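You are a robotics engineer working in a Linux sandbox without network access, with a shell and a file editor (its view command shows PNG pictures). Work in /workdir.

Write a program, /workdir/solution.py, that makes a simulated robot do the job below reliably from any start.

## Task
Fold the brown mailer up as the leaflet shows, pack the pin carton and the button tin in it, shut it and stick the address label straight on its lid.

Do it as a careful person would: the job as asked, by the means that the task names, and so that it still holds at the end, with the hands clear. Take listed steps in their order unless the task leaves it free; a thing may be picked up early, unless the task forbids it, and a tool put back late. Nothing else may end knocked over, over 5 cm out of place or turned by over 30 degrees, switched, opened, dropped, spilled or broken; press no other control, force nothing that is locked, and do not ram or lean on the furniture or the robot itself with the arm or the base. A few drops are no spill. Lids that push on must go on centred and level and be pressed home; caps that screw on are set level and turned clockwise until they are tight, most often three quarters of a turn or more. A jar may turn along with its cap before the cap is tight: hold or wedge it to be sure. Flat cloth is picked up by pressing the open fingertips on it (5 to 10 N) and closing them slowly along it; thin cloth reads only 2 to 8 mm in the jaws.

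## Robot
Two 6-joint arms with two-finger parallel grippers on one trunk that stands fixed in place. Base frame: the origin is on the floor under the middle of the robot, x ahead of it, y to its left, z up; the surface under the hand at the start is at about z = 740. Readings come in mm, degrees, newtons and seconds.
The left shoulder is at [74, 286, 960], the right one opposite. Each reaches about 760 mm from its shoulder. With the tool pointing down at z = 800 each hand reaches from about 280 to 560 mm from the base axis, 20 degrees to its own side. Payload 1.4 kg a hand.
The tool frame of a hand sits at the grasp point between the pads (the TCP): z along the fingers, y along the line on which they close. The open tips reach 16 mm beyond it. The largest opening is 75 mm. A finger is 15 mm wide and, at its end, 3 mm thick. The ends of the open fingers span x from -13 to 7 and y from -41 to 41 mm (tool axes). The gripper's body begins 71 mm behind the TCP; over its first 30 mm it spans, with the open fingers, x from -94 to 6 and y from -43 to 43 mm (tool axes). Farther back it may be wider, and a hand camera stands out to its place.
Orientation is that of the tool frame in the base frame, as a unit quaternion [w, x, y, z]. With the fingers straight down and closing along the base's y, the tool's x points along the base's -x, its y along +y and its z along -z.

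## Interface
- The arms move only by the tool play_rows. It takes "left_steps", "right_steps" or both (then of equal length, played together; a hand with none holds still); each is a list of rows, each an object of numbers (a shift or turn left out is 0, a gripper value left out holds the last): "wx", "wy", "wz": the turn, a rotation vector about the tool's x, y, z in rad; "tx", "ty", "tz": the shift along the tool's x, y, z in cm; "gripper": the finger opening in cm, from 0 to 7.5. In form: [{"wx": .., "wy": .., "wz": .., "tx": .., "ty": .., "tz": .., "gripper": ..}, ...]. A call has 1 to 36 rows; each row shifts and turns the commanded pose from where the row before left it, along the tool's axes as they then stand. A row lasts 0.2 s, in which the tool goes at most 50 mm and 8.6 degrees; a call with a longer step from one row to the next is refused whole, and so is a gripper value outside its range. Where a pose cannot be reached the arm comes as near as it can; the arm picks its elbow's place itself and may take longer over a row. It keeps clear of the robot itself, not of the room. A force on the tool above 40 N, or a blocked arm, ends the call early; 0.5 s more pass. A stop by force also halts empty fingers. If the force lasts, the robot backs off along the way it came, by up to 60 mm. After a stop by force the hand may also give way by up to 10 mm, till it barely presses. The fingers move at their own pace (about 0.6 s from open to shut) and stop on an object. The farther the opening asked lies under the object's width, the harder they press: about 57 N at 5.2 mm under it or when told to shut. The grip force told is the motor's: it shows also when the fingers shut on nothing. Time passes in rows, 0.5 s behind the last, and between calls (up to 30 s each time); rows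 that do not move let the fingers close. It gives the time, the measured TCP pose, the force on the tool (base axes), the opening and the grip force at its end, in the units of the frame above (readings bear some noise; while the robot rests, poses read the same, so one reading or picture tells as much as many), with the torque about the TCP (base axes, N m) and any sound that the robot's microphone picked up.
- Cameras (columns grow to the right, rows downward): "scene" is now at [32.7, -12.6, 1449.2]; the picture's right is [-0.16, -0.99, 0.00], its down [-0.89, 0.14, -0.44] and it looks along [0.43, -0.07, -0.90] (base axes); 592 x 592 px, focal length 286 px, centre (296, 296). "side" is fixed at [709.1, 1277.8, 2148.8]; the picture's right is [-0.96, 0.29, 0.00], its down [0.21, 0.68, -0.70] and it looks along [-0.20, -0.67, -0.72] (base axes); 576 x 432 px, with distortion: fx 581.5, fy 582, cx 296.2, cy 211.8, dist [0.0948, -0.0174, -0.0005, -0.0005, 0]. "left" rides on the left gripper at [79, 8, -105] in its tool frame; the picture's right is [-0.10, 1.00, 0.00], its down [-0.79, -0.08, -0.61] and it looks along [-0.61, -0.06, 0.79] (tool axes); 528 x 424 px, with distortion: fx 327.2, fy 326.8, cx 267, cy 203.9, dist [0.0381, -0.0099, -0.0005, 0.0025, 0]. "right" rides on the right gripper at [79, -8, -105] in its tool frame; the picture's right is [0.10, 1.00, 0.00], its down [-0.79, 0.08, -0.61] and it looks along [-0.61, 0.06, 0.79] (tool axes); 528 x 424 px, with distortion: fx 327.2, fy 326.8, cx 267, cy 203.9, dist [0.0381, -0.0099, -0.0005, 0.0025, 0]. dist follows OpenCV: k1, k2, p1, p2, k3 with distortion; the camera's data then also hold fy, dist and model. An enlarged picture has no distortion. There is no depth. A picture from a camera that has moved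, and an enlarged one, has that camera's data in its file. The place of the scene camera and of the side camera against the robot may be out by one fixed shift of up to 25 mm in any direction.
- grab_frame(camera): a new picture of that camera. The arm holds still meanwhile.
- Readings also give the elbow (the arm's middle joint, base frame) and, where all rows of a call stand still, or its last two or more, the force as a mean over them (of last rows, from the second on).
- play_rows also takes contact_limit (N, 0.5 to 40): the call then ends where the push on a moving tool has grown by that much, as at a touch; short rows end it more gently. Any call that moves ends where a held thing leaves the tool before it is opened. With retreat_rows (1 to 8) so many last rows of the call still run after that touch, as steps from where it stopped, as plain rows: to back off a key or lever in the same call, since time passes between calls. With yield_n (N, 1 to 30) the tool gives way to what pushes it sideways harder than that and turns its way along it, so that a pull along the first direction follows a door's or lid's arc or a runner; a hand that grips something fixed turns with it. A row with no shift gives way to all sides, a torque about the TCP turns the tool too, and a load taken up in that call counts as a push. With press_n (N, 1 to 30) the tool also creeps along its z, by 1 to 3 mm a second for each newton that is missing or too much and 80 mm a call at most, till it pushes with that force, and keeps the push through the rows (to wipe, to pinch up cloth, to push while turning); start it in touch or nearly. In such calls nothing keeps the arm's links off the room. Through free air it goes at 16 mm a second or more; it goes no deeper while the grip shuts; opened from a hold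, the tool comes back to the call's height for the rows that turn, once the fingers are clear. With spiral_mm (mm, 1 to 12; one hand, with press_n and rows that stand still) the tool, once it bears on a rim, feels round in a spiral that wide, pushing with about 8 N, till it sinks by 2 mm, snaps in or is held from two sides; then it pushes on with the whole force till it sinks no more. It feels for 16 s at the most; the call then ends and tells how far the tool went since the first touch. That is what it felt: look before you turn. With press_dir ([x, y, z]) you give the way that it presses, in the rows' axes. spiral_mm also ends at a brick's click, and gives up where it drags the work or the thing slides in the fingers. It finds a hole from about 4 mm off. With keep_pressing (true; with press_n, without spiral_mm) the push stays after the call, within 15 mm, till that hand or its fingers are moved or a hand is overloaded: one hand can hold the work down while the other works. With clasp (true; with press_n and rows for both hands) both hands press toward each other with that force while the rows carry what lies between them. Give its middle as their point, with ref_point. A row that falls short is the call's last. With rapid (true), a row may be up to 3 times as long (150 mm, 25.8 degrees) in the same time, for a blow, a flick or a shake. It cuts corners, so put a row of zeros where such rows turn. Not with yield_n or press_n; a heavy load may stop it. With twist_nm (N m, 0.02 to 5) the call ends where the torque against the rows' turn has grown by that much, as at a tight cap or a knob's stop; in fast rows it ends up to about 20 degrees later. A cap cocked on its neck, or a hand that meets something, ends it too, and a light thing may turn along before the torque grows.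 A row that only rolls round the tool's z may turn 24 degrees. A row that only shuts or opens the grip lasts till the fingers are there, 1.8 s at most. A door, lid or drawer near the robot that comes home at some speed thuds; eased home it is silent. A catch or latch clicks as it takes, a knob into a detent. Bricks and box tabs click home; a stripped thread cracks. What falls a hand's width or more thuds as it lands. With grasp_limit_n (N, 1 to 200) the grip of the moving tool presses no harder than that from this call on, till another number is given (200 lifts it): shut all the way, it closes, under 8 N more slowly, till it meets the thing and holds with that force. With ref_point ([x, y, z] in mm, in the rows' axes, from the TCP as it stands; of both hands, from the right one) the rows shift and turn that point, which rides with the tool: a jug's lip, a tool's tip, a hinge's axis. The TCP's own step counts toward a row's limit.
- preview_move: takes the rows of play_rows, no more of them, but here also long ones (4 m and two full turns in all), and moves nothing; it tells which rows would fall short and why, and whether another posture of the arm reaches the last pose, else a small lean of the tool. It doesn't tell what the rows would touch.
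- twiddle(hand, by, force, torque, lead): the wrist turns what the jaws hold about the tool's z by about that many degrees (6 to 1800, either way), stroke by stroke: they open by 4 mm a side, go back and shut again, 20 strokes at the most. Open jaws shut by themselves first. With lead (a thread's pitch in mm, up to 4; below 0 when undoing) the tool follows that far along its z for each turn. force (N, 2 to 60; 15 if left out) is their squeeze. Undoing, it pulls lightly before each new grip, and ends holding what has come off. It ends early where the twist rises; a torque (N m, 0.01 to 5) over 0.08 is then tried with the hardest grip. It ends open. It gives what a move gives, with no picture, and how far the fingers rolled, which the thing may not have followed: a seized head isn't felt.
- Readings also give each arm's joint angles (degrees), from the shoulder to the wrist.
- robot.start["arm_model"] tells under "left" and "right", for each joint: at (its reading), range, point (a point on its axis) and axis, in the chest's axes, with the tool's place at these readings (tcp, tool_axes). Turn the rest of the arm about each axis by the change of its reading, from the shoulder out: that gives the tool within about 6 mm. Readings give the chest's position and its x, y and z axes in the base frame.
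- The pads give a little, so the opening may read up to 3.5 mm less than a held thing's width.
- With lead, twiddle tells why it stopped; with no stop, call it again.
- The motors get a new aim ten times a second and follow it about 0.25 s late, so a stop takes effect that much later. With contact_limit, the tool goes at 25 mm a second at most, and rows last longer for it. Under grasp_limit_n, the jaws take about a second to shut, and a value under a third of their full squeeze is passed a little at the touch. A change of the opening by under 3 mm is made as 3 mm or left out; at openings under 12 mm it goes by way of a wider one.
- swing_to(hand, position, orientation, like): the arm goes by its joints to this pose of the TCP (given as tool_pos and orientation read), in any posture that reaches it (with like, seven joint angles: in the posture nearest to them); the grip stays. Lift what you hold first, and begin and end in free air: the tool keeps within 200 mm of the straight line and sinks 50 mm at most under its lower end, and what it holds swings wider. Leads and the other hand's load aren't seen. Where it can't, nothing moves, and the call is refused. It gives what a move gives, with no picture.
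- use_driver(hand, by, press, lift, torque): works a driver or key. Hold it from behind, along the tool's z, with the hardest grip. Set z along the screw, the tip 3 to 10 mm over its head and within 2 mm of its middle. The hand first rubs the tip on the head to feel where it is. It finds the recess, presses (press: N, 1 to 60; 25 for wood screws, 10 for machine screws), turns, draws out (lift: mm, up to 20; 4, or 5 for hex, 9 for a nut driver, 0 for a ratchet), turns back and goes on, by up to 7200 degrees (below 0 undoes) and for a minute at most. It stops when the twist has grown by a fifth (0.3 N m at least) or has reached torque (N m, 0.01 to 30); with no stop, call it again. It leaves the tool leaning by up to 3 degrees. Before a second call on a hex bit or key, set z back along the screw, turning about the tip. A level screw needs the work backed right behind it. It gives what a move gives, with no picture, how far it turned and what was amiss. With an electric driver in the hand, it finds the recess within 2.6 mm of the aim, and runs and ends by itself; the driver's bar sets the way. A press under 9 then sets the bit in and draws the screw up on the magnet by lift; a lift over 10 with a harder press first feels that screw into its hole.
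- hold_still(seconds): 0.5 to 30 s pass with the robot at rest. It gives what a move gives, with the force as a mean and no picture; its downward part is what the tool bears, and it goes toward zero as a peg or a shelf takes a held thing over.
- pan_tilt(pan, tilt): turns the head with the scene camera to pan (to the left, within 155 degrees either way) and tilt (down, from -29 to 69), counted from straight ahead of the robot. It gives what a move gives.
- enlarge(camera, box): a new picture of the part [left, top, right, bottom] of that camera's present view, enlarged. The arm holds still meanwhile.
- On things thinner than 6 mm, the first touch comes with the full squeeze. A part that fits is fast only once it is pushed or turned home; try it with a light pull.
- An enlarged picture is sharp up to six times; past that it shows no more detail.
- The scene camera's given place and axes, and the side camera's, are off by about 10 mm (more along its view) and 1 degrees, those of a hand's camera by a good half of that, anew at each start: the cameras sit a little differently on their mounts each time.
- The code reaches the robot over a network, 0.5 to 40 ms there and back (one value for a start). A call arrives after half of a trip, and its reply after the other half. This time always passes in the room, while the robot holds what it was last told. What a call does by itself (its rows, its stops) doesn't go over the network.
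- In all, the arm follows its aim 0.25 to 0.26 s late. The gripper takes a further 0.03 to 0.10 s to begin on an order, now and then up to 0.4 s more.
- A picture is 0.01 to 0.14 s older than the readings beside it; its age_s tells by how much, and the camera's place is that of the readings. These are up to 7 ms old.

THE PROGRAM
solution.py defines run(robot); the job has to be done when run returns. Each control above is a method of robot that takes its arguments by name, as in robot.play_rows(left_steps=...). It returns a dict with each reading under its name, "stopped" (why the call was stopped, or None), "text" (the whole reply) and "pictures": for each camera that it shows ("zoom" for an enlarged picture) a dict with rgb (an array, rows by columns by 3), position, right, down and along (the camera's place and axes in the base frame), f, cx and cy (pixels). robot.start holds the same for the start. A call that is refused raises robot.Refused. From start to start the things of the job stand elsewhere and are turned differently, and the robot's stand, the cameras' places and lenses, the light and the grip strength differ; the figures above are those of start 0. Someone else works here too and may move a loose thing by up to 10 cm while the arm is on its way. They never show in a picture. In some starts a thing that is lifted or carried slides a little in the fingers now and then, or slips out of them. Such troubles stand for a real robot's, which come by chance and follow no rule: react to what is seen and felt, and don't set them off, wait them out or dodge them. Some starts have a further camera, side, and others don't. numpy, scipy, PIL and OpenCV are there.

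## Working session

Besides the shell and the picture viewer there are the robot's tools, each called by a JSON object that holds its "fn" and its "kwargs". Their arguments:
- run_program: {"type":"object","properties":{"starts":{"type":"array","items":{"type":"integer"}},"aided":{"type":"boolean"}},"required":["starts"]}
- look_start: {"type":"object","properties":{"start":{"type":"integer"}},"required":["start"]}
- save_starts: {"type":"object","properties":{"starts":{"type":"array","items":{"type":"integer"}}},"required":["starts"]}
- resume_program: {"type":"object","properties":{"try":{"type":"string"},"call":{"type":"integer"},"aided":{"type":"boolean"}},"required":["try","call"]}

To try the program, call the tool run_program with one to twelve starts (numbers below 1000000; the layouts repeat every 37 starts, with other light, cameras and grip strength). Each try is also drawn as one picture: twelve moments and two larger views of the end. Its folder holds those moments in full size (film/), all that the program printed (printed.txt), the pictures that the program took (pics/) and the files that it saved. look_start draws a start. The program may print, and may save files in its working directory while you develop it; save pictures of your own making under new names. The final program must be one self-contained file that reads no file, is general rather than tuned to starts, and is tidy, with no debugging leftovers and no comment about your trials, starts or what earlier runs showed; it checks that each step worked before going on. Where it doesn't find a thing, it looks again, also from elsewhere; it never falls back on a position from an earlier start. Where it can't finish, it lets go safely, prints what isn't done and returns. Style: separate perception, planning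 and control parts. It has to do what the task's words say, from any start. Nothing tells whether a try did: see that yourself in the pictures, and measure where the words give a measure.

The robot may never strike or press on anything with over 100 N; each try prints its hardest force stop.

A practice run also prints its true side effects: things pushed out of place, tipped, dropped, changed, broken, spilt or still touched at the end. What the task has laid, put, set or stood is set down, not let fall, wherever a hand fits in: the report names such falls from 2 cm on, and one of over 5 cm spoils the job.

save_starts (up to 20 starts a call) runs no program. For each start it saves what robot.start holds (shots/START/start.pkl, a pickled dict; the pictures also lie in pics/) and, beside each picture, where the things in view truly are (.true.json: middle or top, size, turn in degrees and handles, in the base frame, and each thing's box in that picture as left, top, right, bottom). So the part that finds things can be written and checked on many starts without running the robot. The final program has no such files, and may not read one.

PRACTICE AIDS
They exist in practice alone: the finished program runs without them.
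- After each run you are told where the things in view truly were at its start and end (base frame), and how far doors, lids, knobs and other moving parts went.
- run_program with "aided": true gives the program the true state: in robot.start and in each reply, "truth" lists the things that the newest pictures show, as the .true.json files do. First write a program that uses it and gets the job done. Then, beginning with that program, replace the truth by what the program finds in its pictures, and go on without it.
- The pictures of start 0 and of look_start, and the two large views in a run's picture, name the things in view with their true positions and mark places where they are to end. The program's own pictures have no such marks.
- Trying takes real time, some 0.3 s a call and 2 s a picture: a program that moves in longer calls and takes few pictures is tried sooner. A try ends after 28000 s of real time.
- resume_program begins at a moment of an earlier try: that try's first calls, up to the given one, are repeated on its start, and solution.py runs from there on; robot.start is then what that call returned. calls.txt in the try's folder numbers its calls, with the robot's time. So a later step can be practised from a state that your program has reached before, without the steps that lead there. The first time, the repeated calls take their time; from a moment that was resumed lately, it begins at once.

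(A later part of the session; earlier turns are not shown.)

View /tmp/m.png

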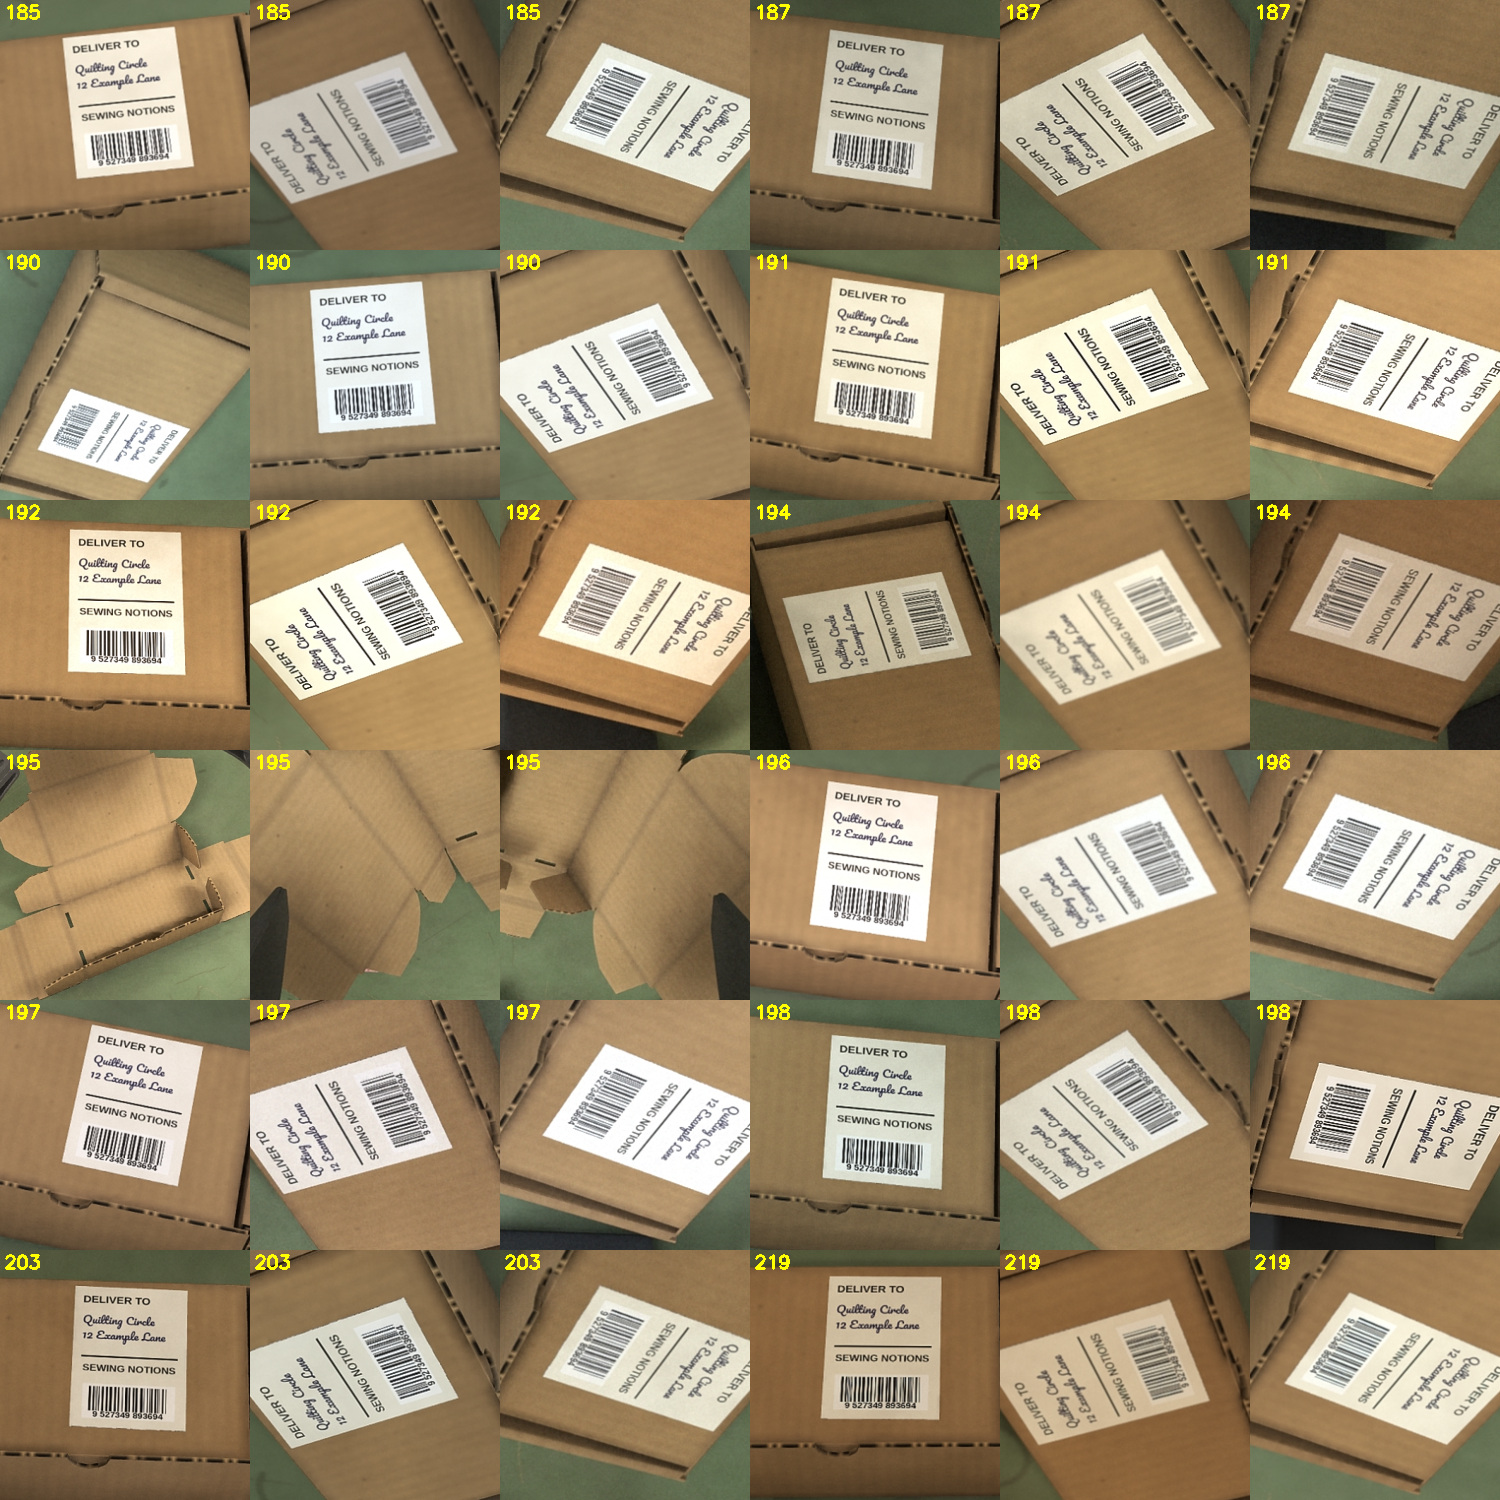

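```bash
cd /workdir && cat src/f_control.py; sed -n 1,302p src/e_strokes.py
```

```text
# =========================================================================== control: moving the arms

def eased(lengths):
    """Where, counted in steps of these lengths, a move is after each row if it starts, slows down and ends softly."""
    paces = np.maximum(lengths, 3)
    for i in reversed(range(len(paces) - 1)):
        paces[i] = min(paces[i], paces[i + 1] + 5)
    times = np.r_[0, np.cumsum(np.maximum(lengths / paces, 1))]
    speeds = np.r_[0.2, 0.55, np.ones(int(np.ceil(times[-1])) - 1), 0.6, 0.28, 0.08]
    return np.interp(np.cumsum(speeds) / speeds.sum(), times / times[-1], range(len(times)))


class Motion:
    """Plays joint paths as rows, allowing for the joints' friction, and keeps the arms' state up to date."""

    DRAG = np.radians([0.05, 0.18, 0.15, 0.48, 0.52, 0.5])

    def __init__(self, robot):
        self.robot = robot
        self.arms = [Arm(robot.start, hand) for hand in HANDS]
        self.command = {hand: tool_frame(robot.start, hand) for hand in HANDS}
        self.asked = {arm.hand: arm.opening for arm in self.arms}
        self.lead = {hand: np.zeros(6) for hand in HANDS}
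        self.reply = robot.start
        self.clicks = 0  # calls in which the microphone has picked up a click

    def read(self, reply):
        """Take each arm's joint angles from the rounded readings of its joints and of its tool together."""
        self.reply = reply
        self.clicks += bool(re.search("heard:.*click", reply["text"]))
        for arm in self.arms:
            rough, told = np.radians(reply[arm.hand + "_joint angles"])[JOINTS], tool_frame(reply, arm.hand)
            T, points, axes = linkage(rough, arm.side)
            J = np.vstack([np.cross(axes, T[:3, 3] - points).T / 80, axes.T, np.eye(6)])
            miss = np.r_[(told[:3, 3] - T[:3, 3]) / 80, rotvec(told[:3, :3] @ T[:3, :3].T), np.zeros(6)]
            q = rough + np.linalg.lstsq(J, miss, rcond=None)[0]
            arm.way = np.clip(arm.way + (q - arm.q) / np.radians(0.2), -1, 1)
            arm.q, arm.opening = q, reply[arm.hand + "_gripper_width"]

    def rebase(self, *arms):
        """After a stop the robot's commands lie where the tools are."""
        for arm in arms:
            self.command[arm.hand], self.lead[arm.hand] = tool_frame(self.reply, arm.hand), np.zeros(6)
            self.asked[arm.hand], arm.aim = None, arm.q.copy()

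    def trim(self, arm, share):
        """Put a share of a free arm's miss down to the robot's command lying elsewhere than thought."""
        told, aimed = linkage(np.array([arm.q, arm.aim]), arm.side)[0]
        command, twist = self.command[arm.hand], rotvec(told @ inverse(aimed))
        self.command[arm.hand] = frame(command[:3, 3] + share * (told - aimed)[:3, 3],
                                       rot(share * twist / 2) @ command[:3, :3])

    def row(self, arm, q, opening):
        hand, limit = arm.hand, np.radians(0.3)
        self.lead[hand] = np.clip(self.lead[hand] + 2 * (q - arm.aim), -self.DRAG, self.DRAG)
        goal = linkage(np.clip(q + self.lead[hand], LOW + limit, HIGH - limit), arm.side)[0]
        far, angle = gap(self.command[hand], goal)
        goal = blend(self.command[hand], goal, 1 / max(1, far / 49, angle / 8.4))
        step = inverse(self.command[hand]) @ goal
        self.command[hand], arm.aim = goal, np.array(q)
        row = dict(zip(("wx", "wy", "wz", "tx", "ty", "tz"), map(float, np.r_[rotvec(step), step[:3, 3] / 10])))
        if opening is not None and opening != self.asked[hand]:
            self.asked[hand] = opening
            row["gripper"] = float(np.clip(opening / 10, 0, 7.5))
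        return row

    def play(self, tracks, carrying=False, **options):
        """Play for one or both arms a track of (joint readings, opening); False if the robot stopped early.

        Card that gives way between the fingers ends a call as a lost load does, so the tracks are then taken up again.
        """
        done, count = 0, max(map(len, tracks.values()))
        while done < count:
            size = int(np.ceil((count - done) / np.ceil((count - done) / 36)))
            rows = {arm.hand + "_steps": [self.row(arm, *row) for row in track[done:done + size]]
                    for arm, track in tracks.items()}
            self.read(self.robot.play_rows(**rows, **options))
            text = self.reply["text"]
            if self.reply["stopped"]:
                held = {arm: [(arm.aim, None)] * 2 for arm in self.arms if arm not in tracks}
                emptied = re.search(r"row (\d+).*held thing left", text)
                self.rebase(*self.arms)
                if carrying or not (emptied and held and any(self.play(held, carrying=True) for _ in range(3))):
                    return False
                size = int(emptied[1])
            elif "now the measured" in text or "out of reach" in text:
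                self.rebase(*tracks)
                return False
            done += size
        return True

    def glide(self, arm, rows, openings, wait=0, **options):
        """Play rows of joint readings with a soft start and end; the fingers move by 4 mm or more at a time."""
        opening = arm.opening if self.asked[arm.hand] is None else self.asked[arm.hand]
        table = np.vstack([np.r_[arm.aim, opening], np.c_[rows, np.broadcast_to(openings, len(rows))]])
        poses, track, last = linkage(table[:, :6], arm.side)[0], [], table[-1, -1]
        marks = eased(gap(poses[:-1], poses[1:])[0])
        for *q, wanted in np.transpose([np.interp(marks, range(len(table)), column) for column in table.T]):
            if abs(wanted - opening) >= 4 or abs(wanted - last) < 0.01:
                opening = last if abs(wanted - last) < 4 else wanted
            track.append((q, opening))
        return self.play({arm: track + track[-1:] * round(wait / 0.2)}, **options)

    def settle(self, arm, within=0.9):
        """Correct the command of an arm until its tool is where it was sent; False if something is in its way."""
        last = np.inf
        for _ in range(3):
            far, angle = gap(arm.aimed, arm.pose)
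            if far < within and angle < 0.8:
                break
            if far > max(5, 0.7 * last):
                return False
            last = far
            self.trim(arm, 0.9)
            self.lead[arm.hand] = np.clip(self.lead[arm.hand] + (arm.aim - arm.q) / 2, -self.DRAG, self.DRAG)
            self.play({arm: [(arm.aim, None)] * 2})
        return True

    def loaded(self, arm, step, base):
        """The pose to aim at for the tool to stay at a step's pose and to exert its force there."""
        pose = base @ step.pose
        if step.force is None:
            return pose
        q = arm.reach(pose)[0]
        return arm.pose_at(q + arm.GIVE * (arm.levers(q, step.foot) @ base[:3, :3] @ step.force))

    def follow(self, arm, steps, base):
        """Take a hand through steps that are given against base; False if the robot stopped early."""
        poses, openings = [arm.aimed], [arm.opening if self.asked[arm.hand] is None else self.asked[arm.hand]]
        for step, following in zip(steps, steps[1:] + [None]):
            if arm.reach(base @ step.pose)[1] < -3:
                raise Trouble(f"the {arm.hand} arm cannot reach")
            part = between(poses[-1], self.loaded(arm, step, base), step.pace, 6)
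            poses += list(part)
            openings += list(np.linspace(openings[-1], step.opening, len(part) + 1)[1:])
            if following and following.squeeze == step.squeeze and not (step.wait or step.exact):
                continue
            if not self.glide(arm, arm.reach(np.array(poses[1:]))[0], openings[1:], step.wait, grasp_limit_n=step.squeeze):
                return False
            if step.exact and not self.settle(arm):
                return False
            poses, openings = poses[-1:], openings[-1:]
        return True

    def follow_together(self, courses, base):
        """Take both hands through their steps, keeping time with each other."""
        poses = {arm: [arm.aimed] for arm in courses}
        for steps in zip(*courses.values()):
            goals = {arm: self.loaded(arm, step, base) for arm, step in zip(courses, steps)}
            count = max(len(between(poses[arm][-1], goal, steps[0].pace, 6)) for arm, goal in goals.items())
            for arm, goal in goals.items():
                poses[arm] += list(blend(poses[arm][-1], goal, np.arange(1, count + 1) / count))
        return self.play({arm: [(q, None) for q in arm.reach(np.array(each))[0]] for arm, each in poses.items()})


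# =========================================================================== control: taking pictures

class Eyes:
    """Takes views, and keeps what has been learnt about the cameras."""

    def __init__(self, robot, arms):
        self.robot, self.arms = robot, {arm.hand: arm for arm in arms}
        pictures = robot.start["pictures"]
        self.lenses = {name: (each["f"], [each["cx"], each["cy"]], each["rgb"].shape[1::-1]) for name, each in pictures.items()}
        self.fixed = {name: camera_frame(each) for name, each in pictures.items() if name not in HANDS}
        self.balances = {}

    def view(self, camera, points=None, T=None):
        """What a camera sees, enlarged to some points if they are given; T is its frame, if that is known better."""
        arm, (f, middle, size) = self.arms.get(camera), self.lenses[camera]
        low, high = np.zeros(2), np.array(size)
        if T is None:
            T = arm.camera_at(arm.q, arm.way) if arm else self.fixed[camera]
        if points is not None:
            local = apply(inverse(T), points)
            pixels = local[:, :2] / np.maximum(local[:, 2:], 1) * f + middle
            low = np.clip(pixels.min(0), 0, high - 60)
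            high = np.clip(pixels.max(0), low + 60, high)
        picture = self.robot.enlarge(camera=camera, box=[int(each) for each in (*low, *high)])["pictures"]["zoom"]
        balls = [each.balls(each.q + each.strain(each.q), each.opening)[0] for each in self.arms.values()]
        view = View(picture, T, balls, self.balances.get(camera))
        self.balances[camera] = view.balance
        return view


# =========================================================================== planning: the strokes

# Where along its crease, and how far out, a flat flap has a free edge.
EDGES = {"front": list(product((-65, -35, 35, 65), [57.6])), "back": [(-102, 55.5), (102, 55.5)]}
# Where along its crease and how far out a raised flap can be pinched, with the hand's heading and pitch.
EAR_GRIPS = [(x, 38, heading, pitch) for x, heading in ((-124, 0), (124, 180)) for pitch in (46, 50, 53)]
GRIPS = {"front": [(x, 32 + pitch / 5, heading, pitch)
                   for x, heading, pitch in product((-52, -30, 0, 30, 52), (0, 180), (0, 22, 35, 45))] + EAR_GRIPS,
         "back": list(product((-112, 112), [122], (0, 180), (10, 28, 45))),
         **dict.fromkeys(("innerL", "innerR"), list(product((-22, 0, 22), [32], (0, 180), (0, 15, 30, 45, 58))))}


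def sprung_back(degrees):
    """What a crease keeps of a fold at which it was held for some seconds."""
    return max(0, 0.62 * (degrees - 14))


def lowest_corner(pitch, y=0.0):
    """Point of a fingertip that touches first."""
    return TIP + [np.clip(pitch, -6.5, 6.5), y, 0]


def over_flap(degrees, radius, x=0.0):
    """Point of a crease's frame that lies on the flap when it is folded that far."""
    return np.array([x, radius * cosd(degrees), radius * sind(degrees)])


def presses(mailer, within, force=18):
    """Ways to hold the mailer down with the fingertips; it turns the less the nearer to its middle they are."""
    spots = mirrored([(50, -15), (50, 15), (128, -25), (128, 0), (128, 25), (180, 0)]) + [(0, y) for y in (-70, 0, 80, 150)]
    blank, strokes = Mailer(mailer.place), []
    for (x, y), heading, pitch in product(spots, range(0, 360, 20), (8, 22, 36)):
        R, tip = attitude(heading, pitch), lowest_corner(pitch)
        if abs(x) < within and blank.distances(np.array([x, y, 0]))[mailer.flat].min() <= 0:
            def at(z, pace, back=0):
                return Step(tool_at(np.array([x, y, z]) - back * R[:, 2], R, tip), 0, pace, shape=mailer)
            above, on = at(25, 25, 50), at(1, 5)
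            strokes.append(Stroke([above, at(14, 20), on, on._replace(force=-force * EZ, foot=tip)],
                                  [on, at(12, 8), above], [x, y, 0], (), -np.hypot(x, y) / 3))
    return roomy(strokes, mailer, 6)


def side_grips(mailer, held=None):
    """Ways to hold the mailer by a finished side wall, in another shape if that is given."""
    strokes, held = [], held or mailer
    for (letter, x), heading, pitch in product((("L", -89.9), ("R", 89.9)), (90, -90), (0, 15, 28, 40)):
        if mailer.side_is_home(letter) and mailer["tuck"] < 25:
            R = attitude(heading, pitch)
            above, on = (tool_at(np.array([x, -10, 34]) - back * R[:, 2], R) for back in (85, 0))
            tipped = held.folded("base") @ on
            foot = apply(inverse(tipped), [93.3 * np.sign(held["heel"]), 0, 0])
            strokes.append(Stroke([Step(above, 36), Step(on, 36, exact=True), Step(on, 0, wait=0.2),
                                   Step(tipped, 0, force=-4 * EZ, foot=foot, shape=held)],
                                  [Step(on, 0), Step(on, 36, wait=0.2), Step(above, 36)], (), side_panels(letter), 10))
    return roomy(strokes, mailer)


def rim_presses(mailer):
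    """Ways to hold the mailer down by the top of a side wall, clear of the lid's wings."""
    strokes = []
    for (letter, x), heading, pitch, lean in product((("L", -89), ("R", 89)), (90, -90), (0, 15, 30, 42), (17, 23)):
        R = turn(EY, lean * np.sign(x)) @ attitude(heading, pitch)
        above, near, on = (Step(tool_at(np.array([x, -18, z]) - back * R[:, 2], R, lowest_corner(pitch)), 0)
                           for z, back in ((70, 60), (66, 0), (60, 0)))
        work = [above, near._replace(exact=True), on._replace(pace=3), on._replace(pace=5, force=-10 * EZ)]
        strokes.append(Stroke(work, [on._replace(pace=5), near, above], [x, -18, 0], side_panels(letter), -lean))
    return roomy(strokes, mailer.but(lid=60), 1)


def with_holds(mailer, strokes, within=150):
    """The strokes, and the ways in which the other hand can hold the mailer without meeting what they fold."""
    def room(step, shape):
        balls, moved = Arm.hand_balls(step.pose[None], step.opening)[0], gap(shape.frames, mailer.frames)[1] > 0.01
        return np.min(shape.distances(balls)[moved] - Arm.RADII[:len(balls)], initial=500)

    shapes = {step.shape for stroke in strokes[:1] for step in stroke.steps if step.shape}
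    holds = side_grips(mailer) + presses(mailer, within)
    return strokes, [hold for hold in holds if all(room(hold.work[-1], shape) > 8 for shape in shapes)]


def firm_spots(mailer):
    """What there is of the mailer for a hand that presses on it to keep clear of, and the points that can be pressed on."""
    if mailer["lid"] > 85:
        return Mailer(mailer.place), np.array(list(product((-64, 64), (-30, 30), [59])))
    low = [name for letter in "LR" if mailer.slope("inner" + letter) < 16 for name in side_panels(letter)[:3]]
    mailer = mailer.but(**dict.fromkeys(low, 0))
    half = [(62, 0), (122, 0), (182, 0), (115, -80), (115, 80), (45, -80), (45, 100), (100, 170), (40, 235)]
    spots = np.c_[mirrored(half), np.ones(2 * len(half))]
    return mailer, spots[mailer.distances(spots)[mailer.flat].min(0) < 2]


def hovering(poses):
    return frame(25 * EZ) @ poses @ frame(-50 * EZ)


def dragging(poses, force=9):
    """The stroke of one of two hands that slide the mailer; all but the last three steps of its leave are the slide."""
    def at(pose, pull=0):
        return Step(pose, 0, 5 + 6 * np.any(pull), force=force * (TABLE_FRICTION * pull - EZ), foot=lowest_corner(90))
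    pulls = unit(np.gradient(poses[:, :3] @ np.r_[TIP, 1], axis=0))
    work = [Step(hovering(poses[0]), 0), Step(frame(14 * EZ) @ poses[0], 0, 20), Step(poses[0], 0, 5), at(poses[0])]
    slide = [at(pose, pull) for pose, pull in zip(poses, pulls)] + [at(poses[-1])]
    return Stroke(work, slide + [Step(frame(6 * EZ) @ poses[-1], 0, 8), Step(hovering(poses[-1]), 0, 25)])


def lid_holds():
    """Ways to hold the shut mailer under two fingertips."""
    strokes = []
    for heading, pitch in product(range(0, 360, 20), (7, 22, 36)):
        above, near, on = (Step(tool_at(z * EZ, attitude(heading, pitch), lowest_corner(pitch)), 64, pace)
                           for z, pace in ((115, 15), (68, 15), (58, 4)))
        strokes.append(Stroke([above, near, on, on._replace(force=-7 * EZ)], [on, above], (), ["lid"]))
    return strokes


def handles(mailer, degrees):
    """Ways in which one hand can take hold of the mailer to move it, and to turn it by so many degrees."""
    if mailer["lid"] > 85:
        return lid_holds() if degrees < 6 else []
    return wall_holds(mailer, mailer.but(front=max(mailer["front"], 86))) if mailer["front"] > 60 else []


def towing(grip, moves):
    """The stroke of a hand that takes hold of the mailer and leads it through some moves."""
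    held = grip.work[-1]._replace(pace=10)
    poses = moves @ held.pose
    if held.opening:
        pulls = TABLE_FRICTION * norm(held.force) * unit(np.gradient(poses[:, :3, 3], axis=0))
        tow = [held._replace(pose=pose, force=held.force + pull) for pose, pull in zip(poses, pulls)]
    else:
        tow = [held._replace(pose=frame(1.5 * EZ) @ pose, force=None) for pose in poses]
    return Stroke(grip.work + tow, [step._replace(pose=moves[-1] @ step.pose) for step in grip.leave])


def lifts(mailer, name, attempt=0):
    """Ways to raise a low flap: one fingertip stands at its crease, the other takes its edge, and the hand rolls.

    The flat back wall slips off easily, so at every other attempt a harder squeeze takes its ear by both edges.
    """
    C, now = mailer.crease(name), max(mailer[name], 0)
    slippery = name == "back" and now < 3
    pivot, firm, light = (3, 24, 24) if slippery and attempt % 2 == 0 else (-3, 14, 8)
    if name == "back":
        tops = [min(68, 74 - now)]  # with a low back wall the lid's weight would tip the mailer
    else:
        tops = [top for top in (58, 50, 42, 34) if sprung_back(now + top) > now + 3]
    strokes, pitches = [], [0] if slippery and attempt > 3 else (0, 10, 18)
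    for (x, length), heading, pitch, top in product(EDGES[name], (0, 180), pitches, tops):
        span, inner = length * cosd(now) - 1 - pivot, -cosd(heading) / 2
        if name == "back" and x * inner > 0:
            x += np.sign(x) * max(0.6 * now, min(pitch, 6))  # a finger widens upward, and must not meet the lid

        def at(roll, z, opening, back=0):
            R = turn(EX, roll) @ attitude(heading, pitch)
            return C @ tool_at(np.array([x, pivot - back, z]), R, lowest_corner(pitch, inner * opening))

        def rolled(roll, press, squeeze, wait=0, share=1):
            return Step(at(roll, 1.4, span), span - 12, 6, wait, squeeze, -press * C[:3, :3] @ [0, 0.1 * (pivot < 0), 1],
                        lowest_corner(pitch, inner * span * share), shape=mailer.but(**{name: now + roll + 3}))
        wide, loose, kept = span + 10, min(75, span + 16), mailer.but(**{name: sprung_back(now + top + 4)})
        press = 19 - pivot / 3
        work = [Step(at(-2.8, 60, wide, 4), wide), Step(at(-2.8, 6, wide, 4), wide, 20, exact=True),
                Step(at(-2.8, 1, wide, 4), wide, 3), rolled(-2.8, press, firm, 0, 0.7)._replace(opening=wide),
                rolled(-2.8, press, firm, 0.6, 0.7), rolled(0, 18, firm), rolled(3, 17, firm), rolled(min(top - 5, 28), 17, firm),
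                rolled((top + min(top, 28)) / 2, 17, light), rolled(top, 16, light, 7)]
        rest = max(0, kept[name] - now - 3)
        leave = [rolled(rest, 12, 8), rolled(rest, 4, 200, 0.6)._replace(opening=loose, pose=at(rest, 1.4, loose)),
                 Step(at(rest, 25, loose), loose, 8, shape=kept), Step(at(0, 75, loose), loose, 20, shape=kept)]
        if name == "back":  # a pat on the side wall, in case the mailer has tipped onto its lid
            leave += [Step(at(0, z, 0, 40), 0, pace, shape=kept) for z, pace in ((70, 20), (0, 9), (10, 4), (70, 20))]
        strokes.append(Stroke(work, leave, apply(C, [x, -3, 0]), hanging_on(name), top - pitch * (2 if slippery else 0.5)))
    return roomy(strokes, mailer)


def front_folds(mailer, tops=(59, 52, 45)):
    """Ways to fold the half raised front wall over: upright fingers shut on it, and the hand rolls."""
    C, strokes = mailer.crease("front"), []
    for x, heading, pitch, top in product((-60, -25, 25, 60), (0, 180), (0, 12, 24), tops):
        def at(roll, z, opening, y=0, **options):
            pose = tool_at(np.array([0, y, z]), attitude(heading, pitch), lowest_corner(pitch, -cosd(heading) * opening / 2))
            return Step(C @ frame(x * EX, turn(EX, roll)) @ pose, opening, **options)

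        def rolled(roll, **options):
            press = np.interp(roll, [0, 45, 59], [1, 3, 7])
            return at(roll, 15, 0, force=-press * EZ, shape=mailer.but(front=90 + roll), **options)
        wide, kept = min(75, 58 * cosd(mailer["front"]) + 24), mailer.but(front=sprung_back(90 + top))
        work = [at(0, 75, wide, -10), at(0, 15, wide, -10, exact=True),
                at(0, 15, 0, pace=3, wait=0.4, shape=mailer.but(front=90)), rolled(top / 2), rolled(top, wait=9)]
        leave = [rolled(top / 2), rolled(0), at(0, 15, 34, -8, shape=kept, wait=0.4), at(0, 75, 34, -8, shape=kept)]
        strokes.append(Stroke(work, leave, apply(C, [x, -3, 0]), hanging_on("front"), 2 * top - pitch / 4))
    return roomy(strokes, mailer)


def pats(mailer):
    """Ways to set the base of a mailer that has tipped onto its lid down again."""
    level, strokes = mailer.but(rear=0), []
    for x, heading, pitch in product((-175, 175), range(0, 360, 30), (8, 25)):
        high, low = (Step(tool_at(np.array([x, 12, z]), attitude(heading, pitch), lowest_corner(pitch)), 0, 8, shape=level)
                     for z in (75, 0))
        strokes.append(Stroke([high, low._replace(wait=1.5)], [high], [x, 12, 0]))
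    return roomy(strokes, mailer, 6)


def gripped(mailer, name):
    """The mailer once a flap is between shut fingers, which cannot lie as low as the flap can."""
    return mailer.but(**{name: mailer[name] + max(0, 33 - mailer.slope(name))})


def pinches(mailer, name, course, way_back, wait=0, press=0):
    """Ways to take a flap by its faces and to lead the mailer through the shapes of a course and of the way back."""
    first = gripped(mailer, name)
    under = 57 * sind(first[name] - mailer[name]) + np.interp(first.slope(name), [33, 70], [7, 12]) + 2 * abs(mailer["heel"])
    nearest = ((under + 3) * cosd(first.slope(name)) + 1 - first.crease(name)[2, 3]) / sind(first.slope(name))
    reach = 120 if any(abs(mailer[each]) > 15 for each in hanging_on(name)[1:] if "ear" in each) else 140
    strokes = []
    for x, radius, heading, pitch in (grip for grip in GRIPS[name] if abs(grip[0]) < reach):
        radius = max(radius, nearest + 7 * sind(pitch))

        def at(shape, opening, back=0, **options):
            angle = shape[name]
            R = turn(EX, angle - 90) @ attitude(heading, pitch)
            spot = over_flap(angle, radius, x) + over_flap(angle + 90, max(0, opening / 2 - under)) - back * R[:, 2]
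            return Step(shape.crease(name) @ tool_at(spot, R), opening, shape=shape, **options)
        work = [at(first, under + 16, 70)._replace(shape=mailer), at(first, under + 16, exact=True), at(first, 0, wait=0.2)]
        work += [at(shape, 0, force=-press * EZ if press else None) for shape in course]
        work[-1] = work[-1]._replace(wait=wait)
        if course[-1]["heel"]:
            work[-1] = work[-1]._replace(foot=apply(inverse(work[-1].pose), [93.3 * np.sign(course[-1]["heel"]), -54, 0]))
        leave = [at(shape, 0) for shape in way_back]
        leave += [leave[-1]._replace(opening=26, wait=0.2), leave[-1]._replace(opening=30, pose=leave[-1].pose @ frame(-70 * EZ))]
        strokes.append(Stroke(work, leave, (), hanging_on(name) if abs(x) > 90 else [name]))
    return roomy(strokes, mailer)


def wall_pushes(mailer, name, top):
    """Ways to push a lifted wall over with the shut fingertips.

    The back wall is at first pushed by a wing, whose crease would break if it bore more than that first light push.
    To stay upright a wall has to be pressed well past the angle at which its ears meet the side walls.
    """
    now, kept = mailer[name], min(max(sprung_back(top), mailer[name] + 6), 88)
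    rising = np.r_[np.arange(now, min(top, 136), 14), [angle for angle in (137, 144) if angle < top], top]
    angles = np.r_[rising, np.arange(min(top - 12, 137), kept, -14), kept]
    shapes, C, last = [mailer.but(**{name: angle}) for angle in angles], mailer.crease(name), len(rising) - 1
    normals = np.array([C[:3, :3] @ over_flap(angle + 90, 1) for angle in angles])
    forces = np.outer(np.interp(angles, [134, 144, 152], [0, 11, 21]), -EZ)
    over, strokes = np.interp(angles, [92, 134], [0, 1]), []
    ends = (-40, 40) if name == "back" else (-68, -24, 24, 68)
    for end, heading, lean, twist in product(ends, range(0, 360, 15), (45, 58, 72), range(0, 360, 30)):
        way = np.array([(105, 124), (78, 108), (76, 98), (40, 47)]) * [np.sign(end), 1] if name == "back" else [(end, 47)] * 4
        xs, outs = (np.interp(angles, [34, 62, 92, 134], column) for column in np.transpose(way))
        spots = [apply(C, over_flap(*row)) for row in zip(angles, outs, xs)]
        R = attitude(heading, lean + over * (14 - lean)) @ turn(EZ, twist)
        if normals[0] @ R[0, :, 2] < -0.52:
            continue
        depths, tips = np.transpose([sunk(tool_at(spot, each), shape, hanging_on(name))
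                                     for spot, each, shape in zip(spots, R, shapes)])

        def at(i, off=0, back=0, **options):
            spot = spots[i] - (depths[i] + off) * normals[i] - back * R[i, :, 2]
            force = forces[i] + (angles[i] > now and not off) * normals[i] * 90 / norm(spots[i][1:] - C[1:3, 3])
            return Step(tool_at(spot, R[i]), 0, 10, force=force, shape=shapes[i], **options)
        if max(depths) < 17 and (name == "front" or (depths - tips)[(angles > 60) & (angles < 130)].max() < 2):
            work = [at(0, 8, 55), at(0, 8, exact=True)] + [at(i) for i in range(last)] + [at(last, wait=7)]
            leave = [at(i) for i in range(last + 1, len(angles) - 1)] + [at(-1, 8), at(-1, 14, 55)]
            strokes.append(Stroke(work, leave, apply(C, [end, 0, 0]), hanging_on(name), -max(depths)))
    return with_holds(mailer, roomy(strokes, mailer, 6), 200 if name == "back" else 150)


def sunk(pose, mailer, names):
    """How far the shut fingers at a pose, and how far just their tips, have to be drawn back to lie outside some panels."""
    balls, radii, panels = Arm.hand_balls(pose[None], 0)[0, Arm.FINGERS], Arm.RADII[Arm.FINGERS], among(names)
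    sides, faces = mailer.planes[:-1, panels], mailer.planes[-1, panels]
    under = (sides[..., :3] @ balls.T + sides[..., 3:]).max(0) < radii
    depths = np.max(faces[:, :3] @ balls.T + faces[:, 3:] + radii + CARD / 2, 0, where=under, initial=0)
    return depths.max(), depths[Arm.TIPS].max()


def wall_holds(mailer, held):
    """Ways to hold the mailer in a shape by a finished side wall, or else by its front wall."""
    kept = mailer.but(front=max(mailer["front"], 86))
    return side_grips(mailer, held) + pinches(mailer, "front", mailer.towards(held, 2), [kept], press=5)


def back_settings(mailer):
    """Ways to stand the back wall so that its ears lie low and its wings still let the inner walls pass."""
    upright = mailer.but(back=88 - mailer["lid"] / 2)
    return with_holds(mailer, pinches(mailer, "back", [upright], [upright], 2), 200)


def side_lifts(mailer, letter):
    """Ways to draw an outer wall up by its inner wall, which the other hand tips off the table."""
    outer, inner, far = "outer" + letter, "inner" + letter, "outer" + "LR".replace(letter, "")
    held = mailer.but(front=91, heel=8 if letter == "L" else -8, **{far: max(mailer[far], 8)})
    straight = held.but(**{"top" + letter: min(held["top" + letter], 4), inner: 4})
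    up, kept = (straight.but(**{outer: angle}) for angle in (90, sprung_back(90)))
    strokes = pinches(held, inner, gripped(held, inner).towards(up, 8), up.towards(kept, 3), 3)
    return strokes, wall_holds(mailer, held)
```

```bash
cd /workdir && cat dev/looks.py | head -40; ls -d runs/*15[45]* tries/*15[45]* 2>/dev/null; ls; cat mk.sh; cat exp/s1.py
```

```text
import sys, glob, cv2, numpy as np
def looks(run):
    d=f'runs/{run}/pics/'
    ns=sorted(int(f.split('/')[-1].split('_')[0]) for f in glob.glob(d+'*zoom.png'))
    en=[(int(l.split()[0]),float(l.split()[1])) for l in open(f'runs/{run}/calls.txt') if 'enlarge' in l and l.split()[0].isdigit()]
    G=[]
    for (c,t),n in zip(en,ns):
        if G and G[-1][-1][0]==c-1: G[-1].append((c,t,d+f'{n:03d}_zoom.png'))
        else: G.append([(c,t,d+f'{n:03d}_zoom.png')])
    return G
def tile(e,S=250):
    im=cv2.imread(e[2]); h,w=im.shape[:2]; s=(S-1)/max(h,w)
    im=cv2.resize(im,None,fx=s,fy=s,interpolation=cv2.INTER_AREA); t=np.zeros((S,S,3),np.uint8); t[:im.shape[0],:im.shape[1]]=im
    cv2.putText(t,f'{e[0]} {e[1]:.0f}s',(3,14),0,.5,(0,255,255),1); return t
runs/154_start185
runs/154_start187
runs/154_start190
runs/154_start191
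runs/154_start192
runs/154_start194
runs/154_start195
runs/154_start196
runs/154_start197
runs/154_start198
runs/154_start203
runs/154_start219
runs/155_start195
__pycache__
dev
exp
mk.sh
off.txt
old
pics
runs
shots
solution.py
src
start0
#!/bin/bash
# mk.sh exp/file [run call]...
cd /workdir; f=$1; shift; { cat src/*.py dev/h.py
while [ $# -gt 0 ]; do cat runs/$1/ck$2.txt; echo "STATES[$(awk -v n=$2 '$1==n{print $2}' runs/$1/calls.txt)]=STATE"; shift 2; done; cat $f; } > solution.py; python3 -m py_compile solution.py
QUIET=True
def main(j,spy): whole(j,spy)
```

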